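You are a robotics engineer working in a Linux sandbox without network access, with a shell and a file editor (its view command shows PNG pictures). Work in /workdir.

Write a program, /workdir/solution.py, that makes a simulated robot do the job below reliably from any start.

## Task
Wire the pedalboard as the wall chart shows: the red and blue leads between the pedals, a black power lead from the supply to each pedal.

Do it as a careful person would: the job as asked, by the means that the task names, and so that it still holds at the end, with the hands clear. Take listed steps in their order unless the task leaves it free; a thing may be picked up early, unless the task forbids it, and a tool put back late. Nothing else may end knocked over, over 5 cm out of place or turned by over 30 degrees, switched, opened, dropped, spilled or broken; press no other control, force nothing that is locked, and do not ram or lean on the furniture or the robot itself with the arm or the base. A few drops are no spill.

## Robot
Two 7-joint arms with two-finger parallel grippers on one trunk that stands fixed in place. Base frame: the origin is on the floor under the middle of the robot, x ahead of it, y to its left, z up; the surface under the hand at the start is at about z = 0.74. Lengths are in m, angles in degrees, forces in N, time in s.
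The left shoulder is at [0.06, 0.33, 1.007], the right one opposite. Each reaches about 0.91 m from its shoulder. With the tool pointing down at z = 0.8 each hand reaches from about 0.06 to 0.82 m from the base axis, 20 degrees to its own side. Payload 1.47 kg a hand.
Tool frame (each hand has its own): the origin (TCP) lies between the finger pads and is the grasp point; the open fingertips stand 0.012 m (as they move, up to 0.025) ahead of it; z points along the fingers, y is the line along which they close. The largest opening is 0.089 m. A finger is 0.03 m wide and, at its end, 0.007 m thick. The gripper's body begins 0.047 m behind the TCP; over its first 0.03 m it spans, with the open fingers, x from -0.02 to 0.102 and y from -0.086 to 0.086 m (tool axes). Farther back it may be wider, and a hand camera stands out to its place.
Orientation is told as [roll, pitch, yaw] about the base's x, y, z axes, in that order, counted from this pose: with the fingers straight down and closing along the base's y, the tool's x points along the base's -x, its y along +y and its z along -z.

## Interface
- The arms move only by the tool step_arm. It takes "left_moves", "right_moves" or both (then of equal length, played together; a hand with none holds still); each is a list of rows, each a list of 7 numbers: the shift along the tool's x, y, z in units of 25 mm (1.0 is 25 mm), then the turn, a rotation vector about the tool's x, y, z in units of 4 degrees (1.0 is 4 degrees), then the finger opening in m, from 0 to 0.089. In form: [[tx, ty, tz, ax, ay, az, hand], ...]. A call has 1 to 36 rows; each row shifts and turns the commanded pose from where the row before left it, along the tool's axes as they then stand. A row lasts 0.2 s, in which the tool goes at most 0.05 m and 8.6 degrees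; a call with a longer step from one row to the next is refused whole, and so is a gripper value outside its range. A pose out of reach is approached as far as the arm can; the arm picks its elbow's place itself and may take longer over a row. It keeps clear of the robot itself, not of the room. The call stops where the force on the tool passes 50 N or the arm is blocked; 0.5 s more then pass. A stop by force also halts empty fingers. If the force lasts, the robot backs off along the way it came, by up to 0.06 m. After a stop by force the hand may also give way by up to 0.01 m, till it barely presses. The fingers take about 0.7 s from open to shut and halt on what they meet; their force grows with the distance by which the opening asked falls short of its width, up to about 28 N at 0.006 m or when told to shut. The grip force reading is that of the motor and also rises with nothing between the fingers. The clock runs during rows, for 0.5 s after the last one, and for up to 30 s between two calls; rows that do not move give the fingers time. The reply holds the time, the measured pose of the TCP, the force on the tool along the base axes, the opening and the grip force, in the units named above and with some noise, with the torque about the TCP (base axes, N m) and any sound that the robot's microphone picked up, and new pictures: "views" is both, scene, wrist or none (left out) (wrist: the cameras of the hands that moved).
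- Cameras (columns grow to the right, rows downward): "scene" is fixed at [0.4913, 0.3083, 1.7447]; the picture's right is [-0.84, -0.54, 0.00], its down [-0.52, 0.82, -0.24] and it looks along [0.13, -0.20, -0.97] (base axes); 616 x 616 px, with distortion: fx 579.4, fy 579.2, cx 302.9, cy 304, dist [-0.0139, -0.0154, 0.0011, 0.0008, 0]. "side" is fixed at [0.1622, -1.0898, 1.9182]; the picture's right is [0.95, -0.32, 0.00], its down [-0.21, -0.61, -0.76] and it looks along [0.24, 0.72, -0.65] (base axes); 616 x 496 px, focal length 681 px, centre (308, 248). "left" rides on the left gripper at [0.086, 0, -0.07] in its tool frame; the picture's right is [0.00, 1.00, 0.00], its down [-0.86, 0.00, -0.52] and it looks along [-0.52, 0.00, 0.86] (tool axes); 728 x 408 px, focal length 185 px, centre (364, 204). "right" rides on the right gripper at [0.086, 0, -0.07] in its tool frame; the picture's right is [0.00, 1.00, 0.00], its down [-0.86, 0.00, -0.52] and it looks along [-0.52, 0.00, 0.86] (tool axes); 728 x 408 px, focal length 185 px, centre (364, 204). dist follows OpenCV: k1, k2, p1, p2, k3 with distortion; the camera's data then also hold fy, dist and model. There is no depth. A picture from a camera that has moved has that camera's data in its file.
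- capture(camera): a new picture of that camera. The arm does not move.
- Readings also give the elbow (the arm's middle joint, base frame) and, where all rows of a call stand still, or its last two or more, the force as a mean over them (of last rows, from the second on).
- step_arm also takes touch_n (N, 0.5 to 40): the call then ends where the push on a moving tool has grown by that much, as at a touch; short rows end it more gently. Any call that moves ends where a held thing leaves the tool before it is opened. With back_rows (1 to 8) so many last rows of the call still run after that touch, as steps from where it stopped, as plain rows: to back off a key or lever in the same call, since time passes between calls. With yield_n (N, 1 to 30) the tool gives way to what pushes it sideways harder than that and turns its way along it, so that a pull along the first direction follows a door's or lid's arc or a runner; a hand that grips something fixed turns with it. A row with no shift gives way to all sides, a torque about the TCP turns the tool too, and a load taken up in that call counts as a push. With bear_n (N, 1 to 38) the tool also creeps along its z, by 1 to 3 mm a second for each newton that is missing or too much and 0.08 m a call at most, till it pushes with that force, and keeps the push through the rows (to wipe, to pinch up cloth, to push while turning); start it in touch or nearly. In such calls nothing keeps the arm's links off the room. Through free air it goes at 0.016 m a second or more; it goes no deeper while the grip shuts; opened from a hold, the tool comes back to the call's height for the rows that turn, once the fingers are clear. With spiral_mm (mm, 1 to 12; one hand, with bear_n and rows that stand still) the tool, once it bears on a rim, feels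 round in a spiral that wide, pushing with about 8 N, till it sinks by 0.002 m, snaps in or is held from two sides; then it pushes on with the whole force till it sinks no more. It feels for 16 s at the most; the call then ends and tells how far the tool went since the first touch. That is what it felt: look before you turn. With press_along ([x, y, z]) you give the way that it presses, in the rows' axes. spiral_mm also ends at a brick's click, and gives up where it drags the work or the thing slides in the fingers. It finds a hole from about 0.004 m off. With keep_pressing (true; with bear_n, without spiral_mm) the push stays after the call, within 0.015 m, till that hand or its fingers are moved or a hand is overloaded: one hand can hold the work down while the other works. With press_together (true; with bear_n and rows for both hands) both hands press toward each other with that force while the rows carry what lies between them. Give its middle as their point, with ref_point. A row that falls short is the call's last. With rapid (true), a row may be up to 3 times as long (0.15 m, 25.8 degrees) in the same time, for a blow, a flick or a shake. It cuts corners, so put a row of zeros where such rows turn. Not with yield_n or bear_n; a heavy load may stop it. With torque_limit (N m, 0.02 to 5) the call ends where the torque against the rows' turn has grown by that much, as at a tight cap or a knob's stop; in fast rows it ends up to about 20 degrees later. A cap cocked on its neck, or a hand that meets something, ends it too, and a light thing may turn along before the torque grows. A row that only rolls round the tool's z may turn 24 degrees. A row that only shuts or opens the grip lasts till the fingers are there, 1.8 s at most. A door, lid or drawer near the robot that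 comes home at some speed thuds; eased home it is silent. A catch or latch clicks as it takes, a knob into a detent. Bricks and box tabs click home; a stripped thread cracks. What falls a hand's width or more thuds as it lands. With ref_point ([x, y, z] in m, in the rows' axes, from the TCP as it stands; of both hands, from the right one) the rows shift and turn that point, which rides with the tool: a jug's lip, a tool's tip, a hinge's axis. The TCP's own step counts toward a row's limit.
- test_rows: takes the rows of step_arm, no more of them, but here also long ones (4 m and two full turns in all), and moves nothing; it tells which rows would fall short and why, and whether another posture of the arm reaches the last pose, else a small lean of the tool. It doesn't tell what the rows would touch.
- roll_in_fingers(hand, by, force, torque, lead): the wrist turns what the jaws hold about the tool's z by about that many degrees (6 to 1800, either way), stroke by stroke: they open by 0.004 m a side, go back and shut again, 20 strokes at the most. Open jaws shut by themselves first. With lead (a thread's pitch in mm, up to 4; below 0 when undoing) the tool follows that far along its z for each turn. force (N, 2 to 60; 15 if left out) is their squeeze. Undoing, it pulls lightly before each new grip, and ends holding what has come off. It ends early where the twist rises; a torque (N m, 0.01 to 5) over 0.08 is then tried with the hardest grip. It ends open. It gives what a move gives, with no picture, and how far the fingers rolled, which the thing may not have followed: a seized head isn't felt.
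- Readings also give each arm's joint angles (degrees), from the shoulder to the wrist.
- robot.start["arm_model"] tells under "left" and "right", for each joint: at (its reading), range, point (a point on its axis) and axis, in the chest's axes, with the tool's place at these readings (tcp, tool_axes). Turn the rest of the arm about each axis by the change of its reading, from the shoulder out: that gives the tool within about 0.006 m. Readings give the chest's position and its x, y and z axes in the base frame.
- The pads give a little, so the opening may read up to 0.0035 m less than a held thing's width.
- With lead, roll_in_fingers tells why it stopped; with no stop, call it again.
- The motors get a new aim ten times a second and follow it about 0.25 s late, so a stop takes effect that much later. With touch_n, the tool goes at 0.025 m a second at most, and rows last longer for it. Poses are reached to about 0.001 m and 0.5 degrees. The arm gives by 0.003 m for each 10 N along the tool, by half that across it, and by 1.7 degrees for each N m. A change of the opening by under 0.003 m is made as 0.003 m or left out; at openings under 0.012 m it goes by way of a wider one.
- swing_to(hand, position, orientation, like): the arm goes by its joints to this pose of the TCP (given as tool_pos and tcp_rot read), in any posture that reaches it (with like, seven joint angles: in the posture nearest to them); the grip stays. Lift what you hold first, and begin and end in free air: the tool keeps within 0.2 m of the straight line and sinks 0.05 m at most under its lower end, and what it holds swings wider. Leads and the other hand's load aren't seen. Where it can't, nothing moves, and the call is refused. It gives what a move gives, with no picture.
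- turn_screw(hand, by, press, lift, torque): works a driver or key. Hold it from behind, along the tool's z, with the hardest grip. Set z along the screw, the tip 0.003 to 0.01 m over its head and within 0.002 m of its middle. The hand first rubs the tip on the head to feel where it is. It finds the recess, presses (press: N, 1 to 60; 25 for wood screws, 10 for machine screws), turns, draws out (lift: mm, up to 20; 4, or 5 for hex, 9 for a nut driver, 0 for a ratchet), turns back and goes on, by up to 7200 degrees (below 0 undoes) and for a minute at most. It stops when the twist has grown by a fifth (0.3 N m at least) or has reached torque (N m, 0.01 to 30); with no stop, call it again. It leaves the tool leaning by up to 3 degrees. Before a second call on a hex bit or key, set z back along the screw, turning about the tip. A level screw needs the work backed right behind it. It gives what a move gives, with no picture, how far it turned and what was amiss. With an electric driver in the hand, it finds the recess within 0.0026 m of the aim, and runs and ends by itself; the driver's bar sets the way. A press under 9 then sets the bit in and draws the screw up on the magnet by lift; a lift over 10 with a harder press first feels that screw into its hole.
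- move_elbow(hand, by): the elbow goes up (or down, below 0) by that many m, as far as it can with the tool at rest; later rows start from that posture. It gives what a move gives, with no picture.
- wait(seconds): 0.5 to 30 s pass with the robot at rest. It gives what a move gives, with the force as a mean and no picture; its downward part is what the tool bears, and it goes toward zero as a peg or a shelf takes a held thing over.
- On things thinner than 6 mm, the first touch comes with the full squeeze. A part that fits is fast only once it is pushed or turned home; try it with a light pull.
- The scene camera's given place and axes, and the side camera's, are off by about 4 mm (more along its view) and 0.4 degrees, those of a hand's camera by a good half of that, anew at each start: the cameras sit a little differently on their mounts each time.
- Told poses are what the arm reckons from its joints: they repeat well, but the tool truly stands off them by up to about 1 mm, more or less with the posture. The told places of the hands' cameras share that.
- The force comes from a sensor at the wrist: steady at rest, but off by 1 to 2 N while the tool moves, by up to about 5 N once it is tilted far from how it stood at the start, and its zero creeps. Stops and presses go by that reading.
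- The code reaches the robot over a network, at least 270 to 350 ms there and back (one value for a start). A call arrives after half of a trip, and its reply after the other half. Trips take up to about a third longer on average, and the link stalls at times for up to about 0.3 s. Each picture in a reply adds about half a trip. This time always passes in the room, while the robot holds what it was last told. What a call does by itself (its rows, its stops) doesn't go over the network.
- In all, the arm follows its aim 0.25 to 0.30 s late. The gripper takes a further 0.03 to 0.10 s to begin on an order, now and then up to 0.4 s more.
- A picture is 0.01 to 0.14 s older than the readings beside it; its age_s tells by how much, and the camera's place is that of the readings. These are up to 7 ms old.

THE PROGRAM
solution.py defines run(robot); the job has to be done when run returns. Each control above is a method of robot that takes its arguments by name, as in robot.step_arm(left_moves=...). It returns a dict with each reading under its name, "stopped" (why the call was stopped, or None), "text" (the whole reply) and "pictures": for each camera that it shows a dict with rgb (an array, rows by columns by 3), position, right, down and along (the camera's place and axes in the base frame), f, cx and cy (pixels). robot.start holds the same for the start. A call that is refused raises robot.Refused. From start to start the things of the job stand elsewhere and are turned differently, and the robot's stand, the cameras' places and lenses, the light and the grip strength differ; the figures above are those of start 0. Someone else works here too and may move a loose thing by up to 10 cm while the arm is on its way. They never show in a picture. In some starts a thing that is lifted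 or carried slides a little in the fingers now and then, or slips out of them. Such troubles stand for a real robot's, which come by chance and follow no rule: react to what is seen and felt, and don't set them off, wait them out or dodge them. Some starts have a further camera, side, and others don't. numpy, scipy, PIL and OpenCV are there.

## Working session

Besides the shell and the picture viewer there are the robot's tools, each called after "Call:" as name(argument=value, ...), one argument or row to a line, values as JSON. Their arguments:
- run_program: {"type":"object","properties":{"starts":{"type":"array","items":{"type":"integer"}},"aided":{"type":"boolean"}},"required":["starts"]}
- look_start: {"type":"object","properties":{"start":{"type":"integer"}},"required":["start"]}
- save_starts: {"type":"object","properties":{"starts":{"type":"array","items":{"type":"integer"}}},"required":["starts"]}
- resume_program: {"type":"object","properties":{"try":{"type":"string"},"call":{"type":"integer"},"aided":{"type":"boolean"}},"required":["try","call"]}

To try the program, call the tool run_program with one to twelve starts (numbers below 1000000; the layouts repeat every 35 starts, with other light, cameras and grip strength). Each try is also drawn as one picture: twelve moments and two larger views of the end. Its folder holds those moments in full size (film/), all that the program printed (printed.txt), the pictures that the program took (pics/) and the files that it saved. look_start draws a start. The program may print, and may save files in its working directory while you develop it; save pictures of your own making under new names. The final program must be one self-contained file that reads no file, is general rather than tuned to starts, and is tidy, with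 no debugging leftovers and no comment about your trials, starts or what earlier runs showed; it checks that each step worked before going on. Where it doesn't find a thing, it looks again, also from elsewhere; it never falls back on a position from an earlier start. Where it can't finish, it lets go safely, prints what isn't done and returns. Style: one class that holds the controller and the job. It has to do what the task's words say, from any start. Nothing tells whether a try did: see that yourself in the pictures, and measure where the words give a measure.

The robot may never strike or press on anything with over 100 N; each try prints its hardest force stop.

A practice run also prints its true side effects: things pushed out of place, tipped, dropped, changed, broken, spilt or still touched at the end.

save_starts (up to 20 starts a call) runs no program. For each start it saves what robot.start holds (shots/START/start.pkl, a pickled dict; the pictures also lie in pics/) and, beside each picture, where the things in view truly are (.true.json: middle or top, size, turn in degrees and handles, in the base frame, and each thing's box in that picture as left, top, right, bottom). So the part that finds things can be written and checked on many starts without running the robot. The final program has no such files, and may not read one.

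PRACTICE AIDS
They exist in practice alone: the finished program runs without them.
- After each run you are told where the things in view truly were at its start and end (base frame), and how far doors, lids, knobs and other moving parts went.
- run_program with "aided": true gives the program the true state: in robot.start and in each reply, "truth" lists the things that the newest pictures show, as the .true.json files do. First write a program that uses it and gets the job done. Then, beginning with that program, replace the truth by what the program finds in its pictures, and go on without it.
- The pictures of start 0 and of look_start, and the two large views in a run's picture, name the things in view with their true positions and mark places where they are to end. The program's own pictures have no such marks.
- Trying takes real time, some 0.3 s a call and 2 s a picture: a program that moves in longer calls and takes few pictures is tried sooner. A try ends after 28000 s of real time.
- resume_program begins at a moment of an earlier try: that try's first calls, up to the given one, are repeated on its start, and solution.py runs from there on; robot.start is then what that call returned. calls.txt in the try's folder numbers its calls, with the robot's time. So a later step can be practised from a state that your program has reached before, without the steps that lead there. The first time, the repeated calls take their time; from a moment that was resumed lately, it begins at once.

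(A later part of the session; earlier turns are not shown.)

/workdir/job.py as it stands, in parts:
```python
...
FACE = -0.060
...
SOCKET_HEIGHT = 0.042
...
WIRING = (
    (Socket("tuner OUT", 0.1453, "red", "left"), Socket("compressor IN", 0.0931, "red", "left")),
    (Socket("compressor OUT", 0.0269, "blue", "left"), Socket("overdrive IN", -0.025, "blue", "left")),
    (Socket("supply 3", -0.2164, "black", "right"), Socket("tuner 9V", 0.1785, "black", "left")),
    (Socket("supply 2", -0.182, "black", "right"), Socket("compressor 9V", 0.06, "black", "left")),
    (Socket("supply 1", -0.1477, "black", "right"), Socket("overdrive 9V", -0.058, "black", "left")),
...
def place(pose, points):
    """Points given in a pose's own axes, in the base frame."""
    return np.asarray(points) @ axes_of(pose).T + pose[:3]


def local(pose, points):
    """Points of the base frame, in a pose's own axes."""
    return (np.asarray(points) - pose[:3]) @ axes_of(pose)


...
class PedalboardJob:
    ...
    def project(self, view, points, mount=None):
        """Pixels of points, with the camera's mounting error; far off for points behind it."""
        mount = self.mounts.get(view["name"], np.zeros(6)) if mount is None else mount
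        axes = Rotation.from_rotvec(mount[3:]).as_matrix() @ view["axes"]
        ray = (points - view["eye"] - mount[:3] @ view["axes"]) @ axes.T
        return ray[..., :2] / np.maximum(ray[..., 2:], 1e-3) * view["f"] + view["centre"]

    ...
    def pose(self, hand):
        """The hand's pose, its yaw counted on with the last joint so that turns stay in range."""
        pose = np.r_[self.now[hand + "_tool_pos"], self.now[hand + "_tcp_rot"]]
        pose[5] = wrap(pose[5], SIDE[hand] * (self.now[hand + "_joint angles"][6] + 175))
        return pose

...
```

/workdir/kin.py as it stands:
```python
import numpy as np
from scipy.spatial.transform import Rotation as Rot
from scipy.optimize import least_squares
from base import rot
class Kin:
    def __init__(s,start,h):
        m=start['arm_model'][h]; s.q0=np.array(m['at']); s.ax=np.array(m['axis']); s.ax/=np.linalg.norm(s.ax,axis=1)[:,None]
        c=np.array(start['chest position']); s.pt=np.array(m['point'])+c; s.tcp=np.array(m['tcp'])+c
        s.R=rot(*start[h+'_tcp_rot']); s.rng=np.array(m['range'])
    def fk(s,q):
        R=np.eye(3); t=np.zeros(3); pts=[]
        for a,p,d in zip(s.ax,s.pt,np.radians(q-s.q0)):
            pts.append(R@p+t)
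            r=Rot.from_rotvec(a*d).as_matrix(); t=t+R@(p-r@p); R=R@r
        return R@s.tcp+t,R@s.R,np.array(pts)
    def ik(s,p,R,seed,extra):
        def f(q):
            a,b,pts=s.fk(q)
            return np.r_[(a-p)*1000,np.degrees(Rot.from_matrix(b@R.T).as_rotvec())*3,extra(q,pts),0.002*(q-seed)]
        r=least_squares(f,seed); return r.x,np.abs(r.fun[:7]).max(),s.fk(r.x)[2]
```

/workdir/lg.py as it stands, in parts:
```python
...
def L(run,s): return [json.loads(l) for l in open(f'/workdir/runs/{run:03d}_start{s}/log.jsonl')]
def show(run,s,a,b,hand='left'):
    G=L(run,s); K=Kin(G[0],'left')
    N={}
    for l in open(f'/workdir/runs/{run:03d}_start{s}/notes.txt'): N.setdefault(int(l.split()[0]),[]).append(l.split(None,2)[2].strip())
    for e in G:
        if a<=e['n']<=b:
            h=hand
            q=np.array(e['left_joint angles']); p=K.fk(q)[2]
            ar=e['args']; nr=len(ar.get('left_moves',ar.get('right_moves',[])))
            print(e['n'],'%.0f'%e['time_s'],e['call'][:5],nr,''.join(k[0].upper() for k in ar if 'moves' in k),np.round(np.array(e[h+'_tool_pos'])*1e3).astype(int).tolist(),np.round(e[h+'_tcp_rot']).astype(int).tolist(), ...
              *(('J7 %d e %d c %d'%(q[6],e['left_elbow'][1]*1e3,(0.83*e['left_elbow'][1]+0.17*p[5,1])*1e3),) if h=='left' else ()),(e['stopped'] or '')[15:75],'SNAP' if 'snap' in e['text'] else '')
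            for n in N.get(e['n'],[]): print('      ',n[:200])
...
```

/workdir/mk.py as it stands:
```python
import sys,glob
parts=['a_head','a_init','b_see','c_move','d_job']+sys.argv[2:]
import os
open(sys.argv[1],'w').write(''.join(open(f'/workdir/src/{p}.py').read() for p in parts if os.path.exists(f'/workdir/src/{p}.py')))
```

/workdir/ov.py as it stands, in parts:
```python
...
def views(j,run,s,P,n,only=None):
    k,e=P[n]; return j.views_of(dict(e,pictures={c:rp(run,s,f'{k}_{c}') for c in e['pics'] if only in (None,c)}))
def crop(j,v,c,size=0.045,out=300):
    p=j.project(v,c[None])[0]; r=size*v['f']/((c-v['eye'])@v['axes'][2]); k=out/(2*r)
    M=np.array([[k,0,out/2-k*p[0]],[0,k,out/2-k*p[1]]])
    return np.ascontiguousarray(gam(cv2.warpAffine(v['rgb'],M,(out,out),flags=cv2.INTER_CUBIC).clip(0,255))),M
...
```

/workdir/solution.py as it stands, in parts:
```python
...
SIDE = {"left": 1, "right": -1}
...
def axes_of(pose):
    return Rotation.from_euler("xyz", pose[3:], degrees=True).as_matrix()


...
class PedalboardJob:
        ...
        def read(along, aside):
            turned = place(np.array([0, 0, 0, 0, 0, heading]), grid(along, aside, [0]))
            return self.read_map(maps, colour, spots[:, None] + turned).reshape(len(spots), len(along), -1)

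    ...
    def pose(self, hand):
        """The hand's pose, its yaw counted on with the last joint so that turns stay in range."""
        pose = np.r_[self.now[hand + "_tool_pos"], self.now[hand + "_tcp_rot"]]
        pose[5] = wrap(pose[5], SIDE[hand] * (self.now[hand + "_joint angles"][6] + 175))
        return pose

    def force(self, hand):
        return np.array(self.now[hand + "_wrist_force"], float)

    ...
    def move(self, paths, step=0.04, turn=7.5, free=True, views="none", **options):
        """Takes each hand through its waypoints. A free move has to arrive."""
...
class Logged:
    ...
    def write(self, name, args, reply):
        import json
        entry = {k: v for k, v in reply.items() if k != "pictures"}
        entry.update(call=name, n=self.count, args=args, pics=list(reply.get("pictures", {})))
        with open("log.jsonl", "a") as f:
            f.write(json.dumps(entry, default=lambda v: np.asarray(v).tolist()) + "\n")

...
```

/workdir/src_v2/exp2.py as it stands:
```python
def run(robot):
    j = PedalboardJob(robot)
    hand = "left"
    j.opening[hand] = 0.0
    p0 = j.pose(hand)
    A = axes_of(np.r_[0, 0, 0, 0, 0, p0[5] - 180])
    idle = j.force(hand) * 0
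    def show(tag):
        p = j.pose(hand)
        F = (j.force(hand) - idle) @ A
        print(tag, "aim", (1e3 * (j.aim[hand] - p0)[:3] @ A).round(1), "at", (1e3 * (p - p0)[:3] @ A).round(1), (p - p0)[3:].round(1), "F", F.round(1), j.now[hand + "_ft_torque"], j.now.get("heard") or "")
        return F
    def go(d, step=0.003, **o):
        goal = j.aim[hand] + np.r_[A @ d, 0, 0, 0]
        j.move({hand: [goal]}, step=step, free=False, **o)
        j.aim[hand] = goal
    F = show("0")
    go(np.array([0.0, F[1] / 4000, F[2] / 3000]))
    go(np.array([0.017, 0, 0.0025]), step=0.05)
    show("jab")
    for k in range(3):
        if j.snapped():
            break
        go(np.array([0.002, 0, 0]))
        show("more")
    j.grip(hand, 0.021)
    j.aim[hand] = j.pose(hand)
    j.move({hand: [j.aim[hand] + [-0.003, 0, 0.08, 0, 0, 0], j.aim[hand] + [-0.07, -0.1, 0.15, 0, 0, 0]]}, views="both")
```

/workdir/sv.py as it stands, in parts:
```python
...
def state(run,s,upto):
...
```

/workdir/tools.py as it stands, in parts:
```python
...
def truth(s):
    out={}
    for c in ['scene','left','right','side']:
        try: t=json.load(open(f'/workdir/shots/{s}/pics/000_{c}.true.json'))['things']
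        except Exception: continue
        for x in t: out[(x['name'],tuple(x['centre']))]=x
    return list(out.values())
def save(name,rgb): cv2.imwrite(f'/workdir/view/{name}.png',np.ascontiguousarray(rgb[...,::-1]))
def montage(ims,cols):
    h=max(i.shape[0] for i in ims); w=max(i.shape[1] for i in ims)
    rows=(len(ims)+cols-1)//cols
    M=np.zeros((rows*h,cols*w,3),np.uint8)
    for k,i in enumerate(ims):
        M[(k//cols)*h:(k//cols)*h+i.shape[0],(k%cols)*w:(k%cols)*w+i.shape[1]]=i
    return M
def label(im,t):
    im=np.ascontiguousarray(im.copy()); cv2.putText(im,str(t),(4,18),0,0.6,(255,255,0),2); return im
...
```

```bash
cd /workdir && grep -v -E " (landed|merits|plan) " runs/016_start6/notes.txt | sed 's/: the force on the tool changed/T/; s/: it sank and bears again, or i.*/S/; s/ 740.0 0.0 0.0//; s/ 0.0 0.0 0.0//' | uniq | cut -c1-130 | head -135
```

```text
9 t=33 sockets [744.5 147.4 -3.1]
9 t=33 socket tuner OUT
12 t=42 fits [611.0 170.5 747.0 0.0 0.0 264.0] [610.6 171.4 747.6 0.0 -8.0 265.6]
15 t=50 grasp [610.6 171.4 749.1 0.0 -8.0 265.6] 0.0139
16 t=57 refit [742.3 147.7 -3.1] [-2.2 0.3 -0.0] (50, 0.6410256410256411)
18 t=60 at [-4.3  0.8  0.3] [-1.4  0.6  0.1]  T 
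19 t=75 at [ 4.4 -2.4  5.5] [-1.3  1.   0.1]  S
21 t=78 at [14.1 -1.7  1.9] [ 1.4  0.9 -0.4]  T 
25 t=84 at [13.4 -2.  -0.3] [ 0.1  0.2 -0.5]  T 
29 t=89 at [13.4 -2.  -0.3] [-0.3  0.  -0.4]  T 
33 t=94 at [27.2 -1.3 -0.2] [-20.2   0.4   4. ] snap 
40 t=107 sockets [746.1 147.7 -3.6] 5/0.91
40 t=107 socket compressor IN
43 t=117 fits [485.1 334.0 747.0 0.0 0.0 162.0] [486.3 334.0 748.3 0.0 11.6 165.7]
46 t=124 grasp [486.3 334.0 750.0 0.0 11.6 165.7] 0.0139
55 t=146 sockets [744.9 148.0 -3.1] 2/0.82 3/-0.42
55 t=146 socket compressor IN
58 t=155 fits [512.4 218.5 747.0 0.0 0.0 234.0] [514.9 221.1 748.6 0.0 -5.0 232.7]
61 t=162 grasp [514.9 221.1 747.0 0.0 0.0 232.7] 0.0136
62 t=168 refit [744.1 148.2 -3.5] [-0.2 0.9 -0.4] (64, 0.735632183908046)
64 t=171 at [-6.   0.6 -0.6] [-0.4  0.2 -0.3]  T 
65 t=176 at [ 2.1 -1.5  1.8] [-1.3 -0.1 -0.8]  S
67 t=179 at [ 3.5 -1.6 -0. ] [ 0.3 -0.5 -1.6]  T 
73 t=188 SETBACK the red plug slipped out of the fingers
77 t=197 sockets [745.9 147.6 -3.4] 4/0.58 -3/-0.42
77 t=197 socket compressor IN
80 t=206 fits [577.9 211.0 747.0 0.0 0.0 288.0] [578.0 210.3 748.2 0.0 -3.7 288.0]
83 t=213 grasp [578.0 210.3 747.0 0.0 0.0 288.0] 0.0136
84 t=217 refit [744.1 148.1 -3.4] [-1.8 0.6 -0.0] (60, 0.6896551724137931)
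86 t=220 at [-4.1 -0.6  0.6] [-1.2 -0.3 -0.1]  T 
87 t=226 at [ 2.5 -2.2  3.9] [-1.   0.6 -0.3]  S
89 t=229 at [ 5.3 -2.   0.6] [-0.3  0.5 -0.8]  T 
95 t=238 SETBACK the red plug slipped out of the fingers
99 t=246 sockets [745.8 147.5 -3.6] 5/0.92 1/-0.42
99 t=246 socket compressor IN
102 t=255 fits [574.8 214.0 747.0 0.0 0.0 288.0] [575.2 214.0 747.8 0.0 -0.5 288.1]
105 t=263 grasp [575.2 214.0 747.0 0.0 0.0 288.1] 0.0136
106 t=267 refit [744.2 148.4 -3.5] [-1.9 0.6 0.1] (60, 0.6818181818181818)
108 t=270 at [-3.4 -0.2  0.8] [-1.2  0.2 -0.5]  T 
109 t=276 at [ 3.3 -2.4  4.5] [-2.4  0.  -0.6]  S
111 t=278 at [ 6.1 -2.4  0.5] [ 0.1  0.2 -1. ]  T 
117 t=288 SETBACK the red plug slipped out of the fingers
121 t=296 sockets [745.1 147.9 -3.0] 3/0.87 11/-0.42
121 t=296 socket compressor IN
124 t=306 fits [572.6 217.0 747.0 0.0 0.0 288.0] [573.7 216.7 749.4 0.0 -0.9 289.0]
127 t=313 grasp [573.7 216.7 749.4 0.0 -0.9 289.0] 0.0136
128 t=316 refit [744.2 148.4 -3.5] [-0.1 1.5 -0.5] (61, 0.7011494252873564)
130 t=320 at [-3.4 -0.4 -0.7] [-2.   0.1 -0.1]  T 
131 t=333 at [ 3.  -2.9  6.6] [-1.8  1.1 -0.2]  S
133 t=336 at [ 8.6 -2.6  1.2] [ 2.7  0.3 -2. ]  T 
137 t=341 at [13.3 -2.6  0.8] [1.1 0.3 0. ]  T 
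141 t=346 at [13.2 -2.4 -0.2] [-0.1  0.3 -0.1]  T 
145 t=351 at [26.8 -2.2 -0.5] [-20.5   2.    3. ] snap 
152 t=365 sockets [747.3 147.6 -3.7] 4/0.57 4/0.68
152 t=365 socket compressor OUT
155 t=376 fits [622.8 44.5 747.0 0.0 0.0 90.0] [621.6 44.0 742.6 0.0 6.2 91.8]
158 t=383 grasp [621.6 44.0 748.6 0.0 6.2 91.8] 0.0139
159 t=388 refit [745.5 147.8 -3.7] [-1.8 0.3 -0.1] (76, 0.7916666666666666)
161 t=392 at [ 0.7 -1.1 -1.4] [-0.7 -1.4 -2. ]  T 
162 t=403 at [15.8 -2.   2.1] [-0.4  0.  -1.5]  S
164 t=406 at [15.5 -1.7  1.3] [-0.2  0.5  2.3]  T 
168 t=411 at [16.8 -1.6 -1.2] [ 1.1  0.1 -0.4]  T 
172 t=416 at [27.8 -1.6  0.4] [-19.1   2.2   4.1] snap 
179 t=430 sockets [747.4 147.6 -3.8] 5/0.89 4/0.60 3/0.94
179 t=430 socket overdrive IN
182 t=441 fits [477.4 176.5 747.0 0.0 0.0 186.0] [478.1 176.9 743.5 0.0 -3.1 186.2]
185 t=450 grasp [478.1 176.9 747.0 0.0 0.0 186.2] 0.0139
194 t=473 sockets [746.0 147.8 -3.4] 3/0.79 4/0.69 3/0.91 -3/-0.42
194 t=473 socket overdrive IN
197 t=483 fits [510.5 106.0 747.0 0.0 0.0 240.0] [511.4 104.5 751.1 0.0 0.9 237.9]
200 t=490 grasp [511.4 104.5 751.1 0.0 0.9 237.9] 0.0139
201 t=495 refit [745.6 147.6 -3.8] [-0.5 0.4 -0.3] (60, 0.631578947368421)
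203 t=499 at [-5.4  0.5  0.6] [-1.4  0.4 -0.4]  T 
204 t=507 at [ 1.5 -1.7  6.1] [-0.6  0.5 -0.2]  S
206 t=510 at [ 7.7 -1.9  1.5] [ 4.2  0.2 -2.7]  T 
210 t=516 at [11. -2.  0.] [ 1.7  0.4 -0.7]  T 
214 t=521 at [11.4 -2.   0. ] [ 0.5  1.  -0.6]  T 
218 t=525 at [25.  -2.1 -0.6] [-23.8   3.8   2.7] snap 
225 t=538 sockets [749.0 147.4 -3.5] 4/0.56 4/0.70 4/0.94 4/0.98
225 t=538 socket supply 3
228 t=546 fits [552.9 -195.6 746.0 0.0 0.0 271.1] 0.5962 [552.7 -195.7 745.3 0.0 0.6 270.2] 0.5769
231 t=554 grasp [552.9 -195.6 746.0 0.0 0.0 271.1] 0.0119
232 t=558 refit [745.4 146.2 -3.3] [-2.9 -1.5 0.2] (40, 0.6451612903225806)
234 t=562 at [ 2.   1.2 -0.3] [ 1.6  0.4 -1.4]  )T
235 t=579 at [ 3.6  0.7 -0.2] [-4.6  2.1 -3. ]  
236 t=580 at [13.3 -0.2 -0.2] [-3.7  1.  -7. ] snap 
243 t=594 sockets [751.7 147.1 -2.6] 3/0.85 4/0.63 4/0.94 5/0.97 1/0.44
243 t=594 socket tuner 9V
246 t=604 fits [588.6 325.4 746.0 0.0 0.0 85.7] 0.4038 [585.2 323.6 740.3 0.0 -0.6 84.7] 0.7115
249 t=611 grasp [588.6 325.4 746.0 0.0 0.0 85.7] 0.0116
250 t=615 refit [749.5 147.0 -2.9] [-1.3 0.3 -0.3] (47, 0.618421052631579)
252 t=620 at [ 3.1 -2.1  0.4] [-2.7 -0.7  0.2]  T 
253 t=628 at [ 9.  -1.2  2. ] [-4.2  0.  -4.3]  S
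254 t=630 at [12.8 -0.5  2.1] [-6.4  1.1 -6.3]  
256 t=632 at [17.6  0.4  2.4] [-6.3  1.8 -6.3]  
258 t=634 at [17.4  0.4  2.4] [-3.6  0.7 -4.3]  T 
260 t=639 SETBACK the plug did not snap into tuner 9V
264 t=648 sockets [757.1 147.8 -4.0] 4/0.82 5/0.69 4/0.81 5/0.90 2/0.47 2/0.22
264 t=648 socket tuner 9V
266 t=654 refit [756.3 148.0 -4.5] [0.8 0.9 -0.5] (50, 0.6756756756756757)
269 t=661 grasp [694.8 331.9 782.0 -0.0 0.0 -4.5] 0.0116
270 t=662 at [10.6 -1.5  0.3] [-10.6  -0.8  -0.5]  
272 t=665 at [14.5 -1.1  0.4] [-7.6  2.4 -7.2]  
278 t=677 sockets [762.2 147.5 -5.3] 2/0.53 3/0.72 4/0.94 5/0.98 -1/0.53 5/0.45
278 t=677 socket tuner 9V
280 t=684 refit [759.9 147.3 -5.5] [-1.6 0.1 -0.2] (46, 0.6216216216216216)
283 t=690 grasp [701.4 332.2 782.0 -0.0 0.0 -5.5] 0.0116
284 t=692 at [ 9.3 -1.1 -0. ] [-11.8  -1.   -0.6]  
286 t=694 at [15.  -0.4  0.2] [-6.3  0.6 -3.1]  
293 t=710 sockets [765.3 148.0 -5.9] 3/0.91 5/0.58 5/0.87 4/0.96 4/0.51 3/0.23
293 t=710 socket tuner 9V
295 t=717 refit [764.0 147.8 -6.4] [0.3 0.5 -0.5] (44, 0.5945945945945946)
298 t=724 grasp [708.1 333.7 782.0 -0.0 0.0 -6.4] 0.0116
299 t=725 at [ 9.9 -2.   0.5] [-11.8  -2.    0.3] snap 
306 t=738 sockets [765.9 147.8 -6.2] 3/0.82 3/0.70 4/0.91 4/0.96 -1/0.53 2/0.42
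306 t=738 socket supply 2
309 t=746 fits [526.4 -95.5 746.0 0.0 0.0 274.0] 0.4423 [525.6 -95.6 744.3 0.0 0.5 273.1] 0.5385
312 t=753 grasp [526.4 -95.5 746.0 0.0 0.0 274.0] 0.0119
313 t=758 refit [763.2 145.9 -6.3] [-2.9 -1.7 0.0 -1.7 0.0 -0.1] (59, 0.7108433734939759)
315 t=762 at [1.7 1.3 0.2] [ 1.3  0.3 -1. ]  )T
316 t=776 at [4.8 0.8 1.1] [-1.1 -0.5  0.2]  )S
317 t=776 at [9.8 0.7 1.2] [-11.1  -2.5   1.5] snap 
324 t=789 sockets [768.2 147.4 -6.2] 5/0.52 3/0.64 4/0.92 4/0.96 3/0.44 3/0.52 3/0.24
324 t=789 socket compressor 9V
327 t=799 fits [533.2 360.1 746.0 0.0 0.0 86.9] 0.3077 [529.8 363.1 739.9 0.0 0.1 85.8] 0.5769
330 t=806 grasp [533.2 360.1 746.0 0.0 0.0 86.9] 0.0116
331 t=810 refit [766.2 147.9 -6.2] [-2.0 0.5 0.0] (57, 0.5533980582524272)
333 t=814 at [ 3.7 -1.8  0.2] [-1.7 -0.9 -0.7]  T 
334 t=824 at [ 8.7 -1.7  0.3] [-1.6 -0.6 -1.1]  S
335 t=824 at [10.6 -1.6  0.3] [-11.2   0.4   1. ]  
337 t=827 at [15.9 -0.8  0.7] [-8.8  0.7 -0.8]  
339 t=829 at [13.6 -0.8  0.7] [-6.6  0.3  1.2]  T 
341 t=833 SETBACK the plug did not snap into compressor 9V
345 t=842 sockets [771.3 147.5 -6.6] 4/0.73 5/0.52 4/0.87 3/0.94 3/0.51 1/0.17 3/0.49 3/0.56
345 t=842 socket compressor 9V
```

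```bash
cd /workdir && cat > gr.py <<'EOF'
"""fit vs truth at the grasp, and the plug in the hand at the refit"""
from lg import *
from job import *
import re
def six(t): return np.array([float(x) for x in t.split()])/[1e3,1e3,1e3,1,1,1]
def rep(run,s):
    G={e['n']:e for e in L(run,s)}; hand=None
    for l in open(f'runs/{run:03d}_start{s}/notes.txt'):
        w=l.split(); n=int(w[0])
        if w[2]=='socket': name=' '.join(w[3:]); col=[x.colour for p in WIRING for x in p if x.name==name][0]; hand=[x.hand for p in WIRING for x in p if x.name==name][0]; plug=None; off=0.01*(col!='black')
        if w[2]=='plan': hand=w[-3]
        if w[2]=='fits': nf=n; raw=six(re.findall(r'\[(.*?)\]',l)[1])
        if w[2]=='grasp' and 'nf' in dir():
            plug=six(re.findall(r'\[(.*?)\]',l)[0]); T=[t for t in G[nf].get('truth',[]) if 'plug' in t['name']]
            if not T: continue
            t=min(T,key=lambda t:math.dist(t['centre'],plug[:3])); d=local(plug,t['centre'])-[off,0,0]
            hp=np.r_[G[n][hand+'_tool_pos'],G[n][hand+'_tcp_rot']]; h0=local(hp,t['centre'])
            print('\n%d %-15s true-fit'%(n,name),(1e3*d).round(1),'z %.1f/%.1f pitch %.1f/%.1f tilt'%(1e3*t['centre'][2],1e3*raw[2],plug[4],raw[4]),t.get('tilt'),end=' ')
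        if w[2]=='refit' and plug is not None:
            hp=np.r_[G[n][hand+'_tool_pos'],G[n][hand+'_tcp_rot']]; T=[t for t in G[n].get('truth',[]) if 'plug' in t['name']]
            if not T: continue
            t=min(T,key=lambda t:math.dist(t['centre'],hp[:3])); print('| moved in hand',(1e3*(local(hp,t['centre'])-h0)*[-1,-1,1]).round(1),t.get('tilt'),end='')
    print()
for run,s in eval(sys.argv[1]): rep(run,s)
EOF
python gr.py "[(16,6),(16,70)]"
```

```text
15 tuner OUT       true-fit [ 1.2 -2.7 -3.7] z 747.0/747.6 pitch -8.0/-8.0 tilt 90 | moved in hand [-0.3  3.  -0.3] 82
46 compressor IN   true-fit [0.4 1.6 0.1] z 748.0/748.3 pitch 11.6/11.6 tilt 83 
61 compressor IN   true-fit [ 2.4 -3.   1. ] z 748.0/748.6 pitch 0.0/-5.0 tilt 84 | moved in hand [0.4 3.8 0.8] 84
83 compressor IN   true-fit [ 0.1 -2.2  1. ] z 748.0/748.2 pitch 0.0/-3.7 tilt 83 | moved in hand [ 1.   2.1 -0.7] 83
105 compressor IN   true-fit [-0.2 -2.3  1. ] z 748.0/747.8 pitch 0.0/-0.5 tilt 82 | moved in hand [ 1.1  3.4 -0.7] 82
127 compressor IN   true-fit [ 0.2 -3.2 -1.6] z 748.0/749.4 pitch -0.9/-0.9 tilt 82 | moved in hand [0.6 2.9 0.5] 81
158 compressor OUT  true-fit [ 0.1 -1.7 -0.5] z 747.0/742.6 pitch 6.2/6.2 tilt 90 | moved in hand [-1.5  2.3 -0.3] 96
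185 overdrive IN    true-fit [2.2 0.6 1. ] z 748.0/743.5 pitch 0.0/-3.1 tilt 82 
200 overdrive IN    true-fit [ 0.8 -3.1 -1.9] z 749.0/751.1 pitch 0.9/0.9 tilt 80 | moved in hand [ 1.7  4.7 -0.2] 82
231 supply 3        true-fit [-1.6 -0.9  0. ] z 746.0/745.3 pitch 0.0/0.6 tilt 90 | moved in hand [0.2 1.7 0. ] 90
249 tuner 9V        true-fit [-4.6  2.3  0. ] z 746.0/740.3 pitch 0.0/-0.6 tilt 90 | moved in hand [-0.6 -1.  -0.4] 90
269 tuner 9V        true-fit [ -3.9 -37.3   0. ] z 782.0/740.3 pitch 0.0/-0.6 tilt 90 
283 tuner 9V        true-fit [ -9.8 -38.3   0. ] z 782.0/740.3 pitch 0.0/-0.6 tilt 90 
298 tuner 9V        true-fit [-15.7 -40.7   0. ] z 782.0/740.3 pitch 0.0/-0.6 tilt 90 
312 supply 2        true-fit [-0.5 -0.4  0. ] z 746.0/744.3 pitch 0.0/0.5 tilt 90 | moved in hand [-0.9  0.7  0.8] 90
330 compressor 9V   true-fit [-7.3  2.8  0. ] z 746.0/739.9 pitch 0.0/0.1 tilt 90 | moved in hand [-0.8 -1.6  0.1] 90
350 compressor 9V   true-fit [ 1.3 31.5  0. ] z 782.0/739.9 pitch 0.0/0.1 tilt 90 
365 compressor 9V   true-fit [-2.9 29.6  0. ] z 782.0/739.9 pitch 0.0/0.1 tilt 90 
379 supply 1        true-fit [-7.  -0.1  0. ] z 746.0/745.1 pitch 0.0/-0.7 tilt 90 | moved in hand [0.2 0.2 0.2] 90
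397 overdrive 9V    true-fit [-0.9  2.2  0. ] z 746.0/740.5 pitch 0.0/-1.3 tilt 90 | moved in hand [-1.7 -1.6 -0.7] 90

15 tuner OUT       true-fit [ 0.8  0.2 -2.8] z 747.0/747.8 pitch -6.2/-6.2 tilt 90 | moved in hand [0.6 0.2 0.2] 84
38 compressor IN   true-fit [ 0.9  0.1 -0.4] z 748.0/749.7 pitch 6.9/6.9 tilt 83 | moved in hand [ 0.2 -0.6 -1. ] 91
64 compressor OUT  true-fit [ 0.1 -1.2 -0.5] z 747.0/747.8 pitch 3.6/3.6 tilt 90 | moved in hand [0.8 0.9 0.6] 94
97 overdrive IN    true-fit [-0.6 -0.8 -1.9] z 748.0/750.8 pitch 5.4/5.4 tilt 82 | moved in hand [1.2 1.1 1.3] 90
119 supply 3        true-fit [-0.9  1.3  0. ] z 746.0/743.8 pitch 0.0/-0.6 tilt 90 | moved in hand [ 0.5 -1.2 -0.4] 92
141 tuner 9V        true-fit [-0.8 -0.8  0. ] z 746.0/745.7 pitch 0.0/-1.1 tilt 90 | moved in hand [-0.5  0.7  0.2] 91
158 supply 2        true-fit [-6.9  0.   0. ] z 746.0/742.4 pitch 0.0/-0.2 tilt 90 | moved in hand [-0.7 -0.3  0.1] 91
181 supply 2        true-fit [  0.7 -32.7   0. ] z 782.0/742.4 pitch 0.0/-0.2 tilt 91 
196 supply 2        true-fit [ -3.  -31.4   0. ] z 782.0/742.4 pitch 0.0/-0.2 tilt 91 
215 supply 2        true-fit [-15.6 -29.2   0. ] z 782.0/742.4 pitch 0.0/-0.2 tilt 91 
230 supply 2        true-fit [-25.5 -26.9   0. ] z 782.0/742.4 pitch 0.0/-0.2 tilt 91 
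```

```bash
cd /workdir && cat > t19.py <<'EOF'
from sv import *
ims=[]
for run,s,ns in ((16,6,(245,246,326,327,375,376)),(16,70,(154,155,137,138,115,116))):
    j,P=state(run,s,10**6); print(s,{h:(m*[1e3,1e3,1e3,57,57,57]).round(2) for h,m in j.mounts.items()})
    for n in ns:
        if n not in P: print('no',n); continue
        v=views(j,run,s,P,n)[0]; e=P[n][1]
        T=[t for t in e['truth'] if t['name']=='power plug']; t=min(T,key=lambda t:math.dist(t['centre'][:2],e[v['name']+'_tool_pos'][:2]))
        im,M=crop(j,v,np.array(t['centre']),0.04,260)
        p=M@np.r_[j.project(v,np.array([t['centre']]))[0],1]; cv2.circle(im,tuple(p.astype(int)),2,(0,255,0),-1)
        ims.append(label(im,f"{s}/{n}"))
save('a',montage(ims,4))
import collections
from tools import truth
c=collections.Counter()
for s in range(35):
    for t in truth(s):
        if 'plug' in t['name']: c[(t['name'][-10:],t['centre'][2],t.get('tilt'))]+=1
print(c)
EOF
python t19.py
```

```text
6 {'left': array([-0.05, -1.49,  1.27,  0.01,  0.  ,  0.09]), 'right': array([ 0.49,  0.29,  2.04,  0.16, -0.11, -0.  ])}
70 {'left': array([-1.56,  1.57, -1.68,  0.03,  0.06,  0.14]), 'right': array([ 4.04, -0.28,  0.48, -0.08,  0.08,  0.09])}
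Counter({('power plug', 0.746, 90): 205, ('patch plug', 0.747, 90): 138, ('power plug', 0.746, 89): 3, ('power plug', 0.746, 88): 2, ('patch plug', 0.747, 89): 2})
```

View /workdir/view/a.png

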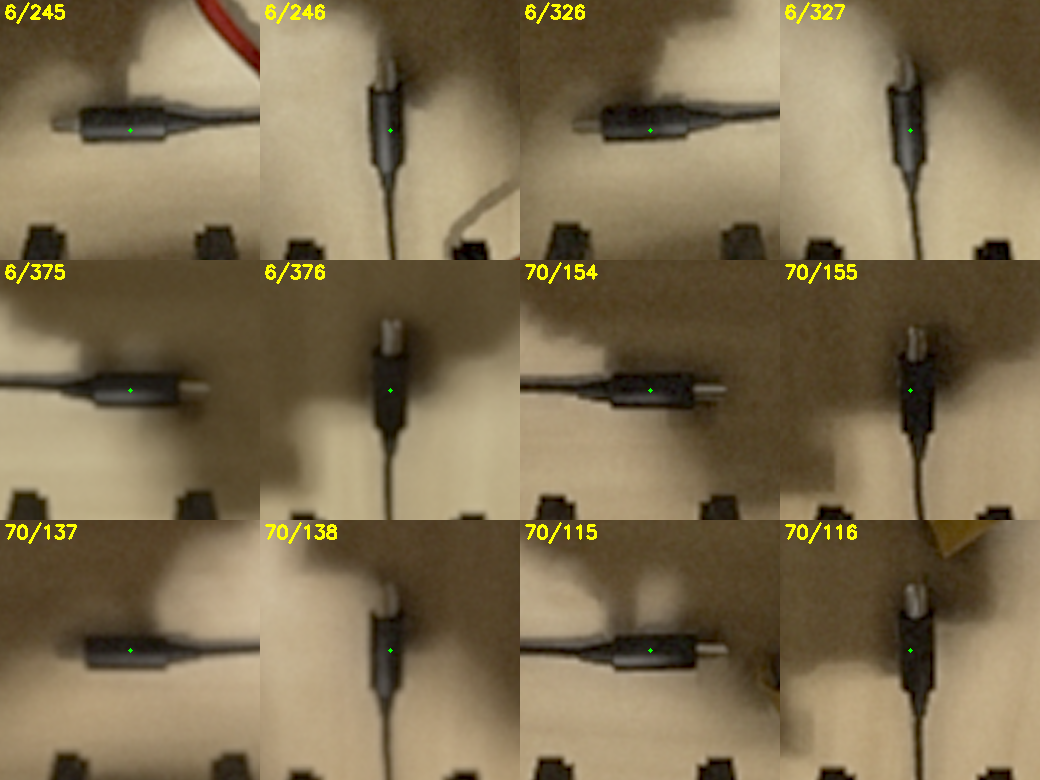

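```bash
cd /workdir && cat > src/exp3.py <<'EOF'

def run(robot):
    j = PedalboardJob(robot)
    hand = min(SIDE, key=lambda h: j.pose(h)[2])
    j.opening[hand] = 0.0
    p0 = j.pose(hand)
    A = axes_of(np.r_[0, 0, 0, 0, 0, p0[5] - 180])
    idle = j.force(hand)
    def show(tag):
        p = j.pose(hand)
        F = (j.force(hand) - idle) @ A
        print(tag, "aim", (1e3 * (j.aim[hand] - p0)[:3] @ A).round(1), "at", (1e3 * (p - p0)[:3] @ A).round(1), "F", F.round(1), j.now.get("heard") or "")
        return F
    def go(d, **o):
        j.move({hand: [j.aim[hand] + np.r_[A @ d, 0, 0, 0]]}, step=0.05, free=False, **o)
    go(np.array([0.003, 0, 0])); show("0")
    for k in range(14):
        go(np.array([0.0012, 0, 0]))
        show(str(k))
        if "snap" in (j.now.get("heard") or ""):
            break
EOF
python mk.py solution.py exp3; python lg.py 16 6 30 33;  python lg.py 16 6 283 284
```

```text
30 90 step_ 1 L [654, 296, 801] [0, 0, 177] F [0, 0, 0] J7 -30 e 162 c 178  
31 91 step_ 1 L [653, 296, 801] [0, 0, 177] F [-1, 0, 0] J7 -30 e 162 c 178  
32 93 step_ 1 L [654, 296, 802] [0, 0, 177] F [-1, 0, 0] J7 -30 e 163 c 179  
33 94 step_ 1 L [668, 296, 801] [0, -2, 177] F [-20, 0, 4] J7 -28 e 173 c 188  SNAP
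       at [27.2 -1.3 -0.2] [-20.2   0.4   4. ] snap
283 690 step_ 1 L [693, 332, 803] [0, 0, 174] F [-2, -2, -1] J7 -33 e 196 c 213  
       grasp [701.4 332.2 782.0 -0.0 0.0 -5.5] 0.0116
284 692 step_ 1 L [697, 332, 803] [0, -1, 174] F [-12, -1, -1] J7 -32 e 201 c 217  
       at [ 9.3 -1.1 -0. ] [-11.8  -1.   -0.6]
```

Call:
resume_program(
  try="016_start6",
  call=32,
)

```text
start 6: the program ran to its end; ended at 104 s after 10 calls; force stops 0; side effects: red lead b is still touched; picture: runs/017_start6/film.png
truly, at the start (base frame, m): red patch lead middle [0.615, 0.268, 0.744]; red patch plug middle [0.624, 0.376, 0.747], turned -7.0 degrees; red patch plug middle [0.607, 0.16, 0.747], turned -10.0 degrees; blue patch lead middle [0.624, -0.054, 0.744]; blue patch plug middle [0.623, 0.054, 0.747], turned -1.0 degrees; blue patch plug middle [0.626, -0.162, 0.747], turned -4.0 degrees; power lead middle [0.572, 0.057, 0.742]; power plug middle [0.589, 0.312, 0.746], turned -4.0 degrees; power plug middle [0.552, -0.198, 0.746], turned 176.0 degrees; power lead middle [0.532, 0.157, 0.742]; power plug middle [0.537, 0.413, 0.746], turned -1.0 degrees; power plug middle [0.524, -0.098, 0.746], turned 178.0 degrees; power lead middle [0.479, 0.024, 0.742]; power plug middle [0.477, 0.279, 0.746], turned 0.0 degrees; power plug middle [0.478, -0.232, 0.746], turned 180.0 degrees; pedalboard middle [0.742, 0.145, 0.778], turned -93.0 degrees
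truly, at the end (base frame, m): red patch lead middle [0.576, 0.309, 0.766]; red patch plug middle [0.473, 0.336, 0.748], turned -10.0 degrees; red patch plug middle [0.681, 0.296, 0.782], turned 113.0 degrees; blue patch lead middle [0.624, -0.054, 0.744]; blue patch plug middle [0.623, 0.054, 0.747], turned -1.0 degrees; blue patch plug middle [0.626, -0.162, 0.747], turned -4.0 degrees; power lead middle [0.572, 0.057, 0.742]; power plug middle [0.589, 0.312, 0.746], turned -4.0 degrees; power plug middle [0.552, -0.198, 0.746], turned 176.0 degrees; power lead middle [0.512, 0.156, 0.742]; power plug middle [0.535, 0.408, 0.746], turned -17.0 degrees; power plug middle [0.524, -0.098, 0.746], turned 178.0 degrees; power lead middle [0.479, 0.024, 0.742]; power plug middle [0.477, 0.279, 0.746], turned 0.0 degrees; power plug middle [0.478, -0.232, 0.746], turned 180.0 degrees; pedalboard middle [0.742, 0.145, 0.778], turned -93.0 degrees
0 aim [ 3. -0.  0.] at [0.1 0.2 0. ] F [-8.6 -1.1  2.2] 
0 aim [ 4.2 -0.   0. ] at [0.2 0.2 0. ] F [-11.1  -1.1   3.7] 
1 aim [ 5.4 -0.   0. ] at [ 0.6  0.  -0.1] F [-12.7  -1.    4.2] 
2 aim [6.6 0.  0. ] at [1.  0.2 0.1] F [-15.1  -1.2   5.2] 
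3 aim [7.8 0.  0. ] at [ 4.8  0.4 -0.2] F [-8.6 -0.6  2.6] 
4 aim [9. 0. 0.] at [ 5.8  0.3 -0.1] F [-8.7 -0.8  2.7] 
5 aim [10.2  0.   0. ] at [ 6.6  0.  -0.5] F [-8.6 -1.   3.2] 
6 aim [11.4  0.   0. ] at [ 8.5  0.  -0.1] F [-9.  -1.   3.2] 
7 aim [12.6  0.   0. ] at [ 9.3  0.2 -0.1] F [-8.9 -1.2  3.2] 
8 aim [13.8  0.   0. ] at [10.   0.2 -0.1] F [-8.4 -1.2  3.1] snap
```

Call:
resume_program(
  try="016_start70",
  call=181,
)

```text
start 70: the program ran to its end; ended at 447 s after 15 calls; force stops 0; side effects: power lead b is still touched; picture: runs/018_start70/film.png
truly, at the start (base frame, m): red patch lead middle [0.576, 0.281, 0.744]; red patch plug middle [0.593, 0.387, 0.747], turned -11.0 degrees; red patch plug middle [0.56, 0.174, 0.747], turned -14.0 degrees; blue patch lead middle [0.627, -0.052, 0.744]; blue patch plug middle [0.627, 0.056, 0.747], turned -2.0 degrees; blue patch plug middle [0.626, -0.16, 0.747], turned -6.0 degrees; power lead middle [0.536, 0.075, 0.742]; power plug middle [0.524, 0.33, 0.746], turned 2.0 degrees; power plug middle [0.546, -0.181, 0.746], turned -178.0 degrees; power lead middle [0.448, 0.054, 0.742]; power plug middle [0.46, 0.309, 0.746], turned -3.0 degrees; power plug middle [0.434, -0.202, 0.746], turned 177.0 degrees; power lead middle [0.397, 0.131, 0.742]; power plug middle [0.392, 0.387, 0.746], turned 1.0 degrees; power plug middle [0.399, -0.124, 0.746], turned -179.0 degrees; polishing cloth middle [0.597, -0.315, 0.752], its own corners [[0.548, -0.215, 0.742], [0.492, -0.39, 0.741], [0.696, -0.408, 0.741], [0.689, -0.222, 0.741]], 44% lying open
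truly, at the end (base frame, m): red patch lead middle [0.593, 0.193, 0.778]; red patch plug middle [0.661, 0.177, 0.782], turned 95.0 degrees; red patch plug middle [0.656, 0.229, 0.782], turned -87.0 degrees; blue patch lead middle [0.604, 0.075, 0.777]; blue patch plug middle [0.667, 0.112, 0.782], turned 93.0 degrees; blue patch plug middle [0.672, 0.06, 0.782], turned 96.0 degrees; power lead middle [0.583, 0.056, 0.757]; power plug middle [0.645, 0.261, 0.782], turned -85.0 degrees; power plug middle [0.68, -0.131, 0.782], turned -88.0 degrees; power lead middle [0.516, 0.066, 0.747]; power plug middle [0.459, 0.307, 0.746], turned -5.0 degrees; power plug middle [0.672, -0.097, 0.778], turned -136.0 degrees; power lead middle [0.397, 0.131, 0.742]; power plug middle [0.392, 0.387, 0.746], turned 1.0 degrees; power plug middle [0.399, -0.124, 0.746], turned -179.0 degrees; pedalboard middle [0.737, 0.089, 0.778], turned -85.0 degrees
0 aim [3. 0. 0.] at [0.3 0.1 0.2] F [-8.  -1.3  3.2] 
0 aim [4.2 0.  0. ] at [0.4 0.1 0.3] F [-9.9 -2.5  4.1] 
1 aim [5.4 0.  0. ] at [0.5 0.1 0.3] F [-10.9  -1.8   4.4] 
2 aim [6.6 0.  0. ] at [0.8 0.1 0. ] F [-12.   -2.8   4.7] 
3 aim [7.8 0.  0. ] at [ 2.6 -0.1 -0.7] F [-11.3  -2.6   2.5] 
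4 aim [9. 0. 0.] at [ 4.  -0.3 -1.1] F [-13.4  -2.8   3.8] 
5 aim [10.2  0.   0. ] at [ 5.4 -0.3 -1.5] F [-10.3  -2.8   1.1] 
6 aim [11.4  0.   0. ] at [ 6.8 -0.6 -1.5] F [-10.4  -2.8   1.5] 
7 aim [12.6  0.   0. ] at [ 7.7 -0.5 -1.3] F [-12.1  -3.5   2.6] 
8 aim [13.8  0.   0. ] at [ 9.  -0.8 -1.5] F [-11.7  -3.4   2.8] 
9 aim [15.  0.  0.] at [ 9.9 -1.  -1.3] F [-11.5  -3.1   2.4] 
10 aim [16.2  0.   0. ] at [10.6 -0.9 -1.3] F [-11.5  -3.2   2.3] 
11 aim [17.4  0.   0. ] at [13.2 -1.5 -1.4] F [-9.9 -3.2  1.2] 
12 aim [18.6  0.   0. ] at [13.7 -1.6 -1.3] F [-12.   -3.8   2.6] 
13 aim [19.8  0.   0. ] at [14.8 -1.3 -1.2] F [-11.6  -3.3   1.9]
```

```bash
cd /workdir && cat > t20.py <<'EOF'
from lg import *
from job import *
for run,s,ns,y in ((16,70,(159,175,176,178,190,191,193),-0.182),(16,6,(250,263,264,266,277,278,292,293,305,306),0.1785),(16,6,(331,344,345,347,359,360,374),0.06)):
    G={e['n']:e for e in L(run,s)}
    for n in ns:
        T=G[n].get('truth',[]); b=[t for t in T if t['name']=='pedalboard']
        nb=[l for l in open(f'runs/{run:03d}_start{s}/notes.txt') if l.split()[2] in('sockets','refit') and int(l.split()[0])<=n+1][-1]
        B=np.array([float(x) for x in nb[nb.index('[')+1:nb.index(']')].split()])/[1e3,1e3,1e3,1,1,1]
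        if b: B=np.r_[place(np.r_[b[0]['centre'][:2],0.74,0,0,B[5]],[-0.0026,0.0022,0]),0,0,B[5]]
        print(s,n,bool(b),[((1e3*(local(B,t['centre'])-[FACE-0.0135,y,SOCKET_HEIGHT])).round(1).tolist(),t['tilt']) for t in T if t['name']=='power plug' and abs(local(B,t['centre'])[1]-y)<0.015 and t['centre'][2]>0.76])
EOF
python t20.py;  grep -v -E " (landed|merits|plan) " runs/016_start6/notes.txt | sed 's/: the force on the tool changed/T/; s/: it sank and bears again, or i.*/S/; s/ 740.0 0.0 0.0//; s/ 0.0 0.0 0.0//' | uniq | cut -c1-130 | tail -n +136
```

```text
70 159 True [([-29.1, -0.1, 49.0], 91)]
70 175 False [([-8.3, 0.6, -1.0], 94)]
70 176 False [([-8.3, 0.6, -1.0], 94)]
70 178 True [([-5.6, 1.3, -1.0], 94)]
70 190 False [([-9.1, 0.4, -2.0], 96)]
70 191 False [([-9.1, 0.4, -2.0], 96)]
70 193 True [([-5.9, 0.6, -2.0], 96)]
6 250 True [([-24.2, 0.5, 49.0], 90)]
6 263 True [([-3.6, -1.8, -1.0], 92)]
6 264 True [([-3.6, -1.8, -1.0], 92)]
6 266 True [([-5.1, -2.5, -1.0], 92)]
6 277 True [([-4.8, -1.4, -1.0], 94)]
6 278 True [([-4.8, -1.4, -1.0], 94)]
6 292 True [([-1.9, 0.2, -1.0], 93)]
6 293 False [([-6.5, -0.8, -1.0], 93)]
6 305 True [([0.1, 0.2, 0.0], 91)]
6 306 True [([0.1, 0.2, 0.0], 91)]
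6 331 True [([-26.3, 1.1, 49.0], 90)]
6 344 True [([-4.6, -0.1, -2.0], 95)]
6 345 False [([-9.2, -0.6, -2.0], 95)]
6 347 True [([-5.1, -0.8, -2.0], 95)]
6 359 True [([-2.2, -0.5, -1.0], 93)]
6 360 True [([-2.2, -0.5, -1.0], 93)]
6 374 True [([0.8, 0.1, 0.0], 92)]
347 t=848 refit [770.4 146.9 -7.1] [-0.3 0.2 -0.5] (65, 0.6310679611650486)
350 t=855 grasp [702.8 215.9 782.0 -0.0 0.0 -7.1] 0.0116
351 t=856 at [ 8.  -1.2  0.6] [-17.7  -1.4   3.2]  
353 t=859 at [16.  -0.2  0.7] [-8.7  1.2 -3.1]  
360 t=873 sockets [777.8 146.0 -8.0] 5/0.82 3/0.85 5/0.91 5/0.95 4/0.52 1/0.43 6/0.32 8/0.72
360 t=873 socket compressor 9V
362 t=878 refit [775.9 146.7 -8.2] [-1.7 0.9 -0.1] (60, 0.5825242718446602)
365 t=885 grasp [706.6 217.3 782.0 -0.0 0.0 -8.2] 0.0116
366 t=886 at [ 9.3 -0.9  0.2] [-13.7  -0.3   2.1] snap 
373 t=900 sockets [780.0 146.2 -8.7] 4/0.52 3/0.78 3/0.96 5/0.95 -2/0.43 1/0.38 3/0.28 4/0.78
373 t=900 socket supply 1
376 t=910 fits [479.1 -239.0 746.0 0.0 0.0 269.9] 0.5577 [478.7 -241.2 745.1 0.0 -0.7 271.5] 0.6154
379 t=917 grasp [479.1 -239.0 746.0 0.0 0.0 269.9] 0.0119
380 t=921 refit [776.6 145.3 -8.6] [-3.2 -1.1 0.0 -1.7 0.0 0.1] (100, 0.7299270072992701)
382 t=925 at [ 5.5  0.3 -0.6] [-2.5 -2.2  1.1]  
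383 t=926 at [ 9.3  0.3 -0.4] [-8.  -2.5  0.7]  
385 t=928 at [13.6  0.2 -0.2] [-9.3 -4.   1.2] snap 
391 t=942 sockets [780.4 146.1 -8.4] 4/0.84 4/0.68 4/0.92 5/0.95 4/0.36 4/0.24 4/0.42 6/0.57 5/0.37
391 t=942 socket overdrive 9V
394 t=951 fits [479.4 298.3 746.0 0.0 0.0 74.5] 0.3462 [476.4 300.1 740.5 0.0 -1.3 73.4] 0.6346
397 t=958 grasp [479.4 298.3 746.0 0.0 0.0 74.5] 0.0116
398 t=962 refit [779.4 146.2 -8.7] [-1.2 0.6 0.0 0.7 0.0 -0.3] (69, 0.6831683168316832)
400 t=965 at [-1.3 -1.5  0.5] [-1.  -2.3 -0.4]  T 
401 t=977 at [ 2.8 -2.1  1.5] [-1.  -0.8 -0.8]  S
402 t=978 at [10.3 -2.8  0.9] [-14.3   2.7  -0.3] snap 
409 t=992 sockets [782.2 145.5 -8.1] 3/0.65 3/0.81 4/0.89 5/0.95 2/0.52 -1/0.51 -0/0.23 6/0.69 -0/0.22 5/0.65
```

```bash
cd /workdir && python - <<'EOF'
s=open('src/exp3.py').read()
s=s[:s.index('    go(np.array([0.003')]+'''    for k in range(3):
        go(np.array([-0.001, 0, 0])); show("back")
    go(np.array([0.014 if hand == "right" else 0.02, 0, 0])); show("jab")
'''
open('src/exp4.py','w').write(s)
EOF
python mk.py solution.py exp4
```

```text
(no output)
```

Call:
resume_program(
  try="016_start70",
  call=21,
)

```text
start 70: the program ran to its end; ended at 72 s after 4 calls; force stops 0; side effects: red lead b is still touched; picture: runs/019_start70/film.png
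truly, at the start (base frame, m): red patch lead middle [0.576, 0.281, 0.744]; red patch plug middle [0.593, 0.387, 0.747], turned -11.0 degrees; red patch plug middle [0.56, 0.174, 0.747], turned -14.0 degrees; blue patch lead middle [0.627, -0.052, 0.744]; blue patch plug middle [0.627, 0.056, 0.747], turned -2.0 degrees; blue patch plug middle [0.626, -0.16, 0.747], turned -6.0 degrees; power lead middle [0.536, 0.075, 0.742]; power plug middle [0.524, 0.33, 0.746], turned 2.0 degrees; power plug middle [0.546, -0.181, 0.746], turned -178.0 degrees; power lead middle [0.448, 0.054, 0.742]; power plug middle [0.46, 0.309, 0.746], turned -3.0 degrees; power plug middle [0.434, -0.202, 0.746], turned 177.0 degrees; power lead middle [0.397, 0.131, 0.742]; power plug middle [0.392, 0.387, 0.746], turned 1.0 degrees; power plug middle [0.399, -0.124, 0.746], turned -179.0 degrees; polishing cloth middle [0.597, -0.315, 0.752], its own corners [[0.548, -0.215, 0.742], [0.492, -0.39, 0.741], [0.696, -0.408, 0.741], [0.689, -0.222, 0.741]], 44% lying open
truly, at the end (base frame, m): red patch lead middle [0.55, 0.208, 0.766]; red patch plug middle [0.463, 0.15, 0.748], turned 2.0 degrees; red patch plug middle [0.652, 0.232, 0.782], turned -89.0 degrees; blue patch lead middle [0.627, -0.052, 0.744]; blue patch plug middle [0.627, 0.056, 0.747], turned -2.0 degrees; blue patch plug middle [0.626, -0.16, 0.747], turned -6.0 degrees; power lead middle [0.536, 0.075, 0.742]; power plug middle [0.524, 0.33, 0.746], turned 2.0 degrees; power plug middle [0.546, -0.181, 0.746], turned -178.0 degrees; power lead middle [0.439, 0.054, 0.742]; power plug middle [0.462, 0.308, 0.746], turned -7.0 degrees; power plug middle [0.436, -0.202, 0.746], turned 176.0 degrees; power lead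 middle [0.397, 0.131, 0.742]; power plug middle [0.392, 0.387, 0.746], turned 1.0 degrees; power plug middle [0.399, -0.124, 0.746], turned -179.0 degrees; pedalboard middle [0.727, 0.088, 0.778], turned -87.0 degrees
back aim [-1.  0.  0.] at [-1.   0.3 -0.1] F [ 1.3 -0.5 -0.1] 
back aim [-2.  0.  0.] at [-1.8  0.2  0.1] F [ 1.9 -0.6 -0.1] 
back aim [-3.  0.  0.] at [-2.8  0.4 -0.3] F [ 2.  -0.5 -0.2] 
jab aim [17. -0.  0.] at [11.6  0.1 -0.2] F [-15.4   0.1   6.4] snap
```

Call:
resume_program(
  try="016_start70",
  call=123,
)

```text
start 70: the program ran to its end; ended at 298 s after 4 calls; force stops 0; side effects: power lead b is still touched; picture: runs/020_start70/film.png
truly, at the start (base frame, m): red patch lead middle [0.576, 0.281, 0.744]; red patch plug middle [0.593, 0.387, 0.747], turned -11.0 degrees; red patch plug middle [0.56, 0.174, 0.747], turned -14.0 degrees; blue patch lead middle [0.627, -0.052, 0.744]; blue patch plug middle [0.627, 0.056, 0.747], turned -2.0 degrees; blue patch plug middle [0.626, -0.16, 0.747], turned -6.0 degrees; power lead middle [0.536, 0.075, 0.742]; power plug middle [0.524, 0.33, 0.746], turned 2.0 degrees; power plug middle [0.546, -0.181, 0.746], turned -178.0 degrees; power lead middle [0.448, 0.054, 0.742]; power plug middle [0.46, 0.309, 0.746], turned -3.0 degrees; power plug middle [0.434, -0.202, 0.746], turned 177.0 degrees; power lead middle [0.397, 0.131, 0.742]; power plug middle [0.392, 0.387, 0.746], turned 1.0 degrees; power plug middle [0.399, -0.124, 0.746], turned -179.0 degrees; polishing cloth middle [0.597, -0.315, 0.752], its own corners [[0.548, -0.215, 0.742], [0.492, -0.39, 0.741], [0.696, -0.408, 0.741], [0.689, -0.222, 0.741]], 44% lying open
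truly, at the end (base frame, m): red patch lead middle [0.588, 0.198, 0.778]; red patch plug middle [0.655, 0.18, 0.782], turned 93.0 degrees; red patch plug middle [0.652, 0.232, 0.782], turned -89.0 degrees; blue patch lead middle [0.593, 0.08, 0.777]; blue patch plug middle [0.658, 0.114, 0.782], turned 91.0 degrees; blue patch plug middle [0.659, 0.062, 0.782], turned 95.0 degrees; power lead middle [0.548, 0.052, 0.751]; power plug middle [0.524, 0.302, 0.746], turned 0.0 degrees; power plug middle [0.662, -0.129, 0.783], turned -73.0 degrees; power lead middle [0.435, 0.054, 0.742]; power plug middle [0.461, 0.308, 0.746], turned -7.0 degrees; power plug middle [0.435, -0.201, 0.746], turned -179.0 degrees; power lead middle [0.397, 0.131, 0.742]; power plug middle [0.392, 0.387, 0.746], turned 1.0 degrees; power plug middle [0.399, -0.124, 0.746], turned -179.0 degrees; polishing cloth middle [0.597, -0.315, 0.752], its own corners [[0.548, -0.215, 0.742], [0.492, -0.39, 0.741], [0.696, -0.408, 0.741], [0.689, -0.222, 0.741]], 44% lying open
back aim [-1. -0.  0.] at [-1.2 -0.1  0.1] F [-1.3 -0.9  1.6] 
back aim [-2. -0.  0.] at [-1.2 -0.1  0.1] F [ 0.8 -0.7  0.3] 
back aim [-3. -0.  0.] at [-2.2  0.4  0. ] F [ 2.6 -0.6 -0.2] 
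jab aim [11.  0.  0.] at [ 4.8  0.4 -0.1] F [-14.1  -5.4   6.8] snap
```

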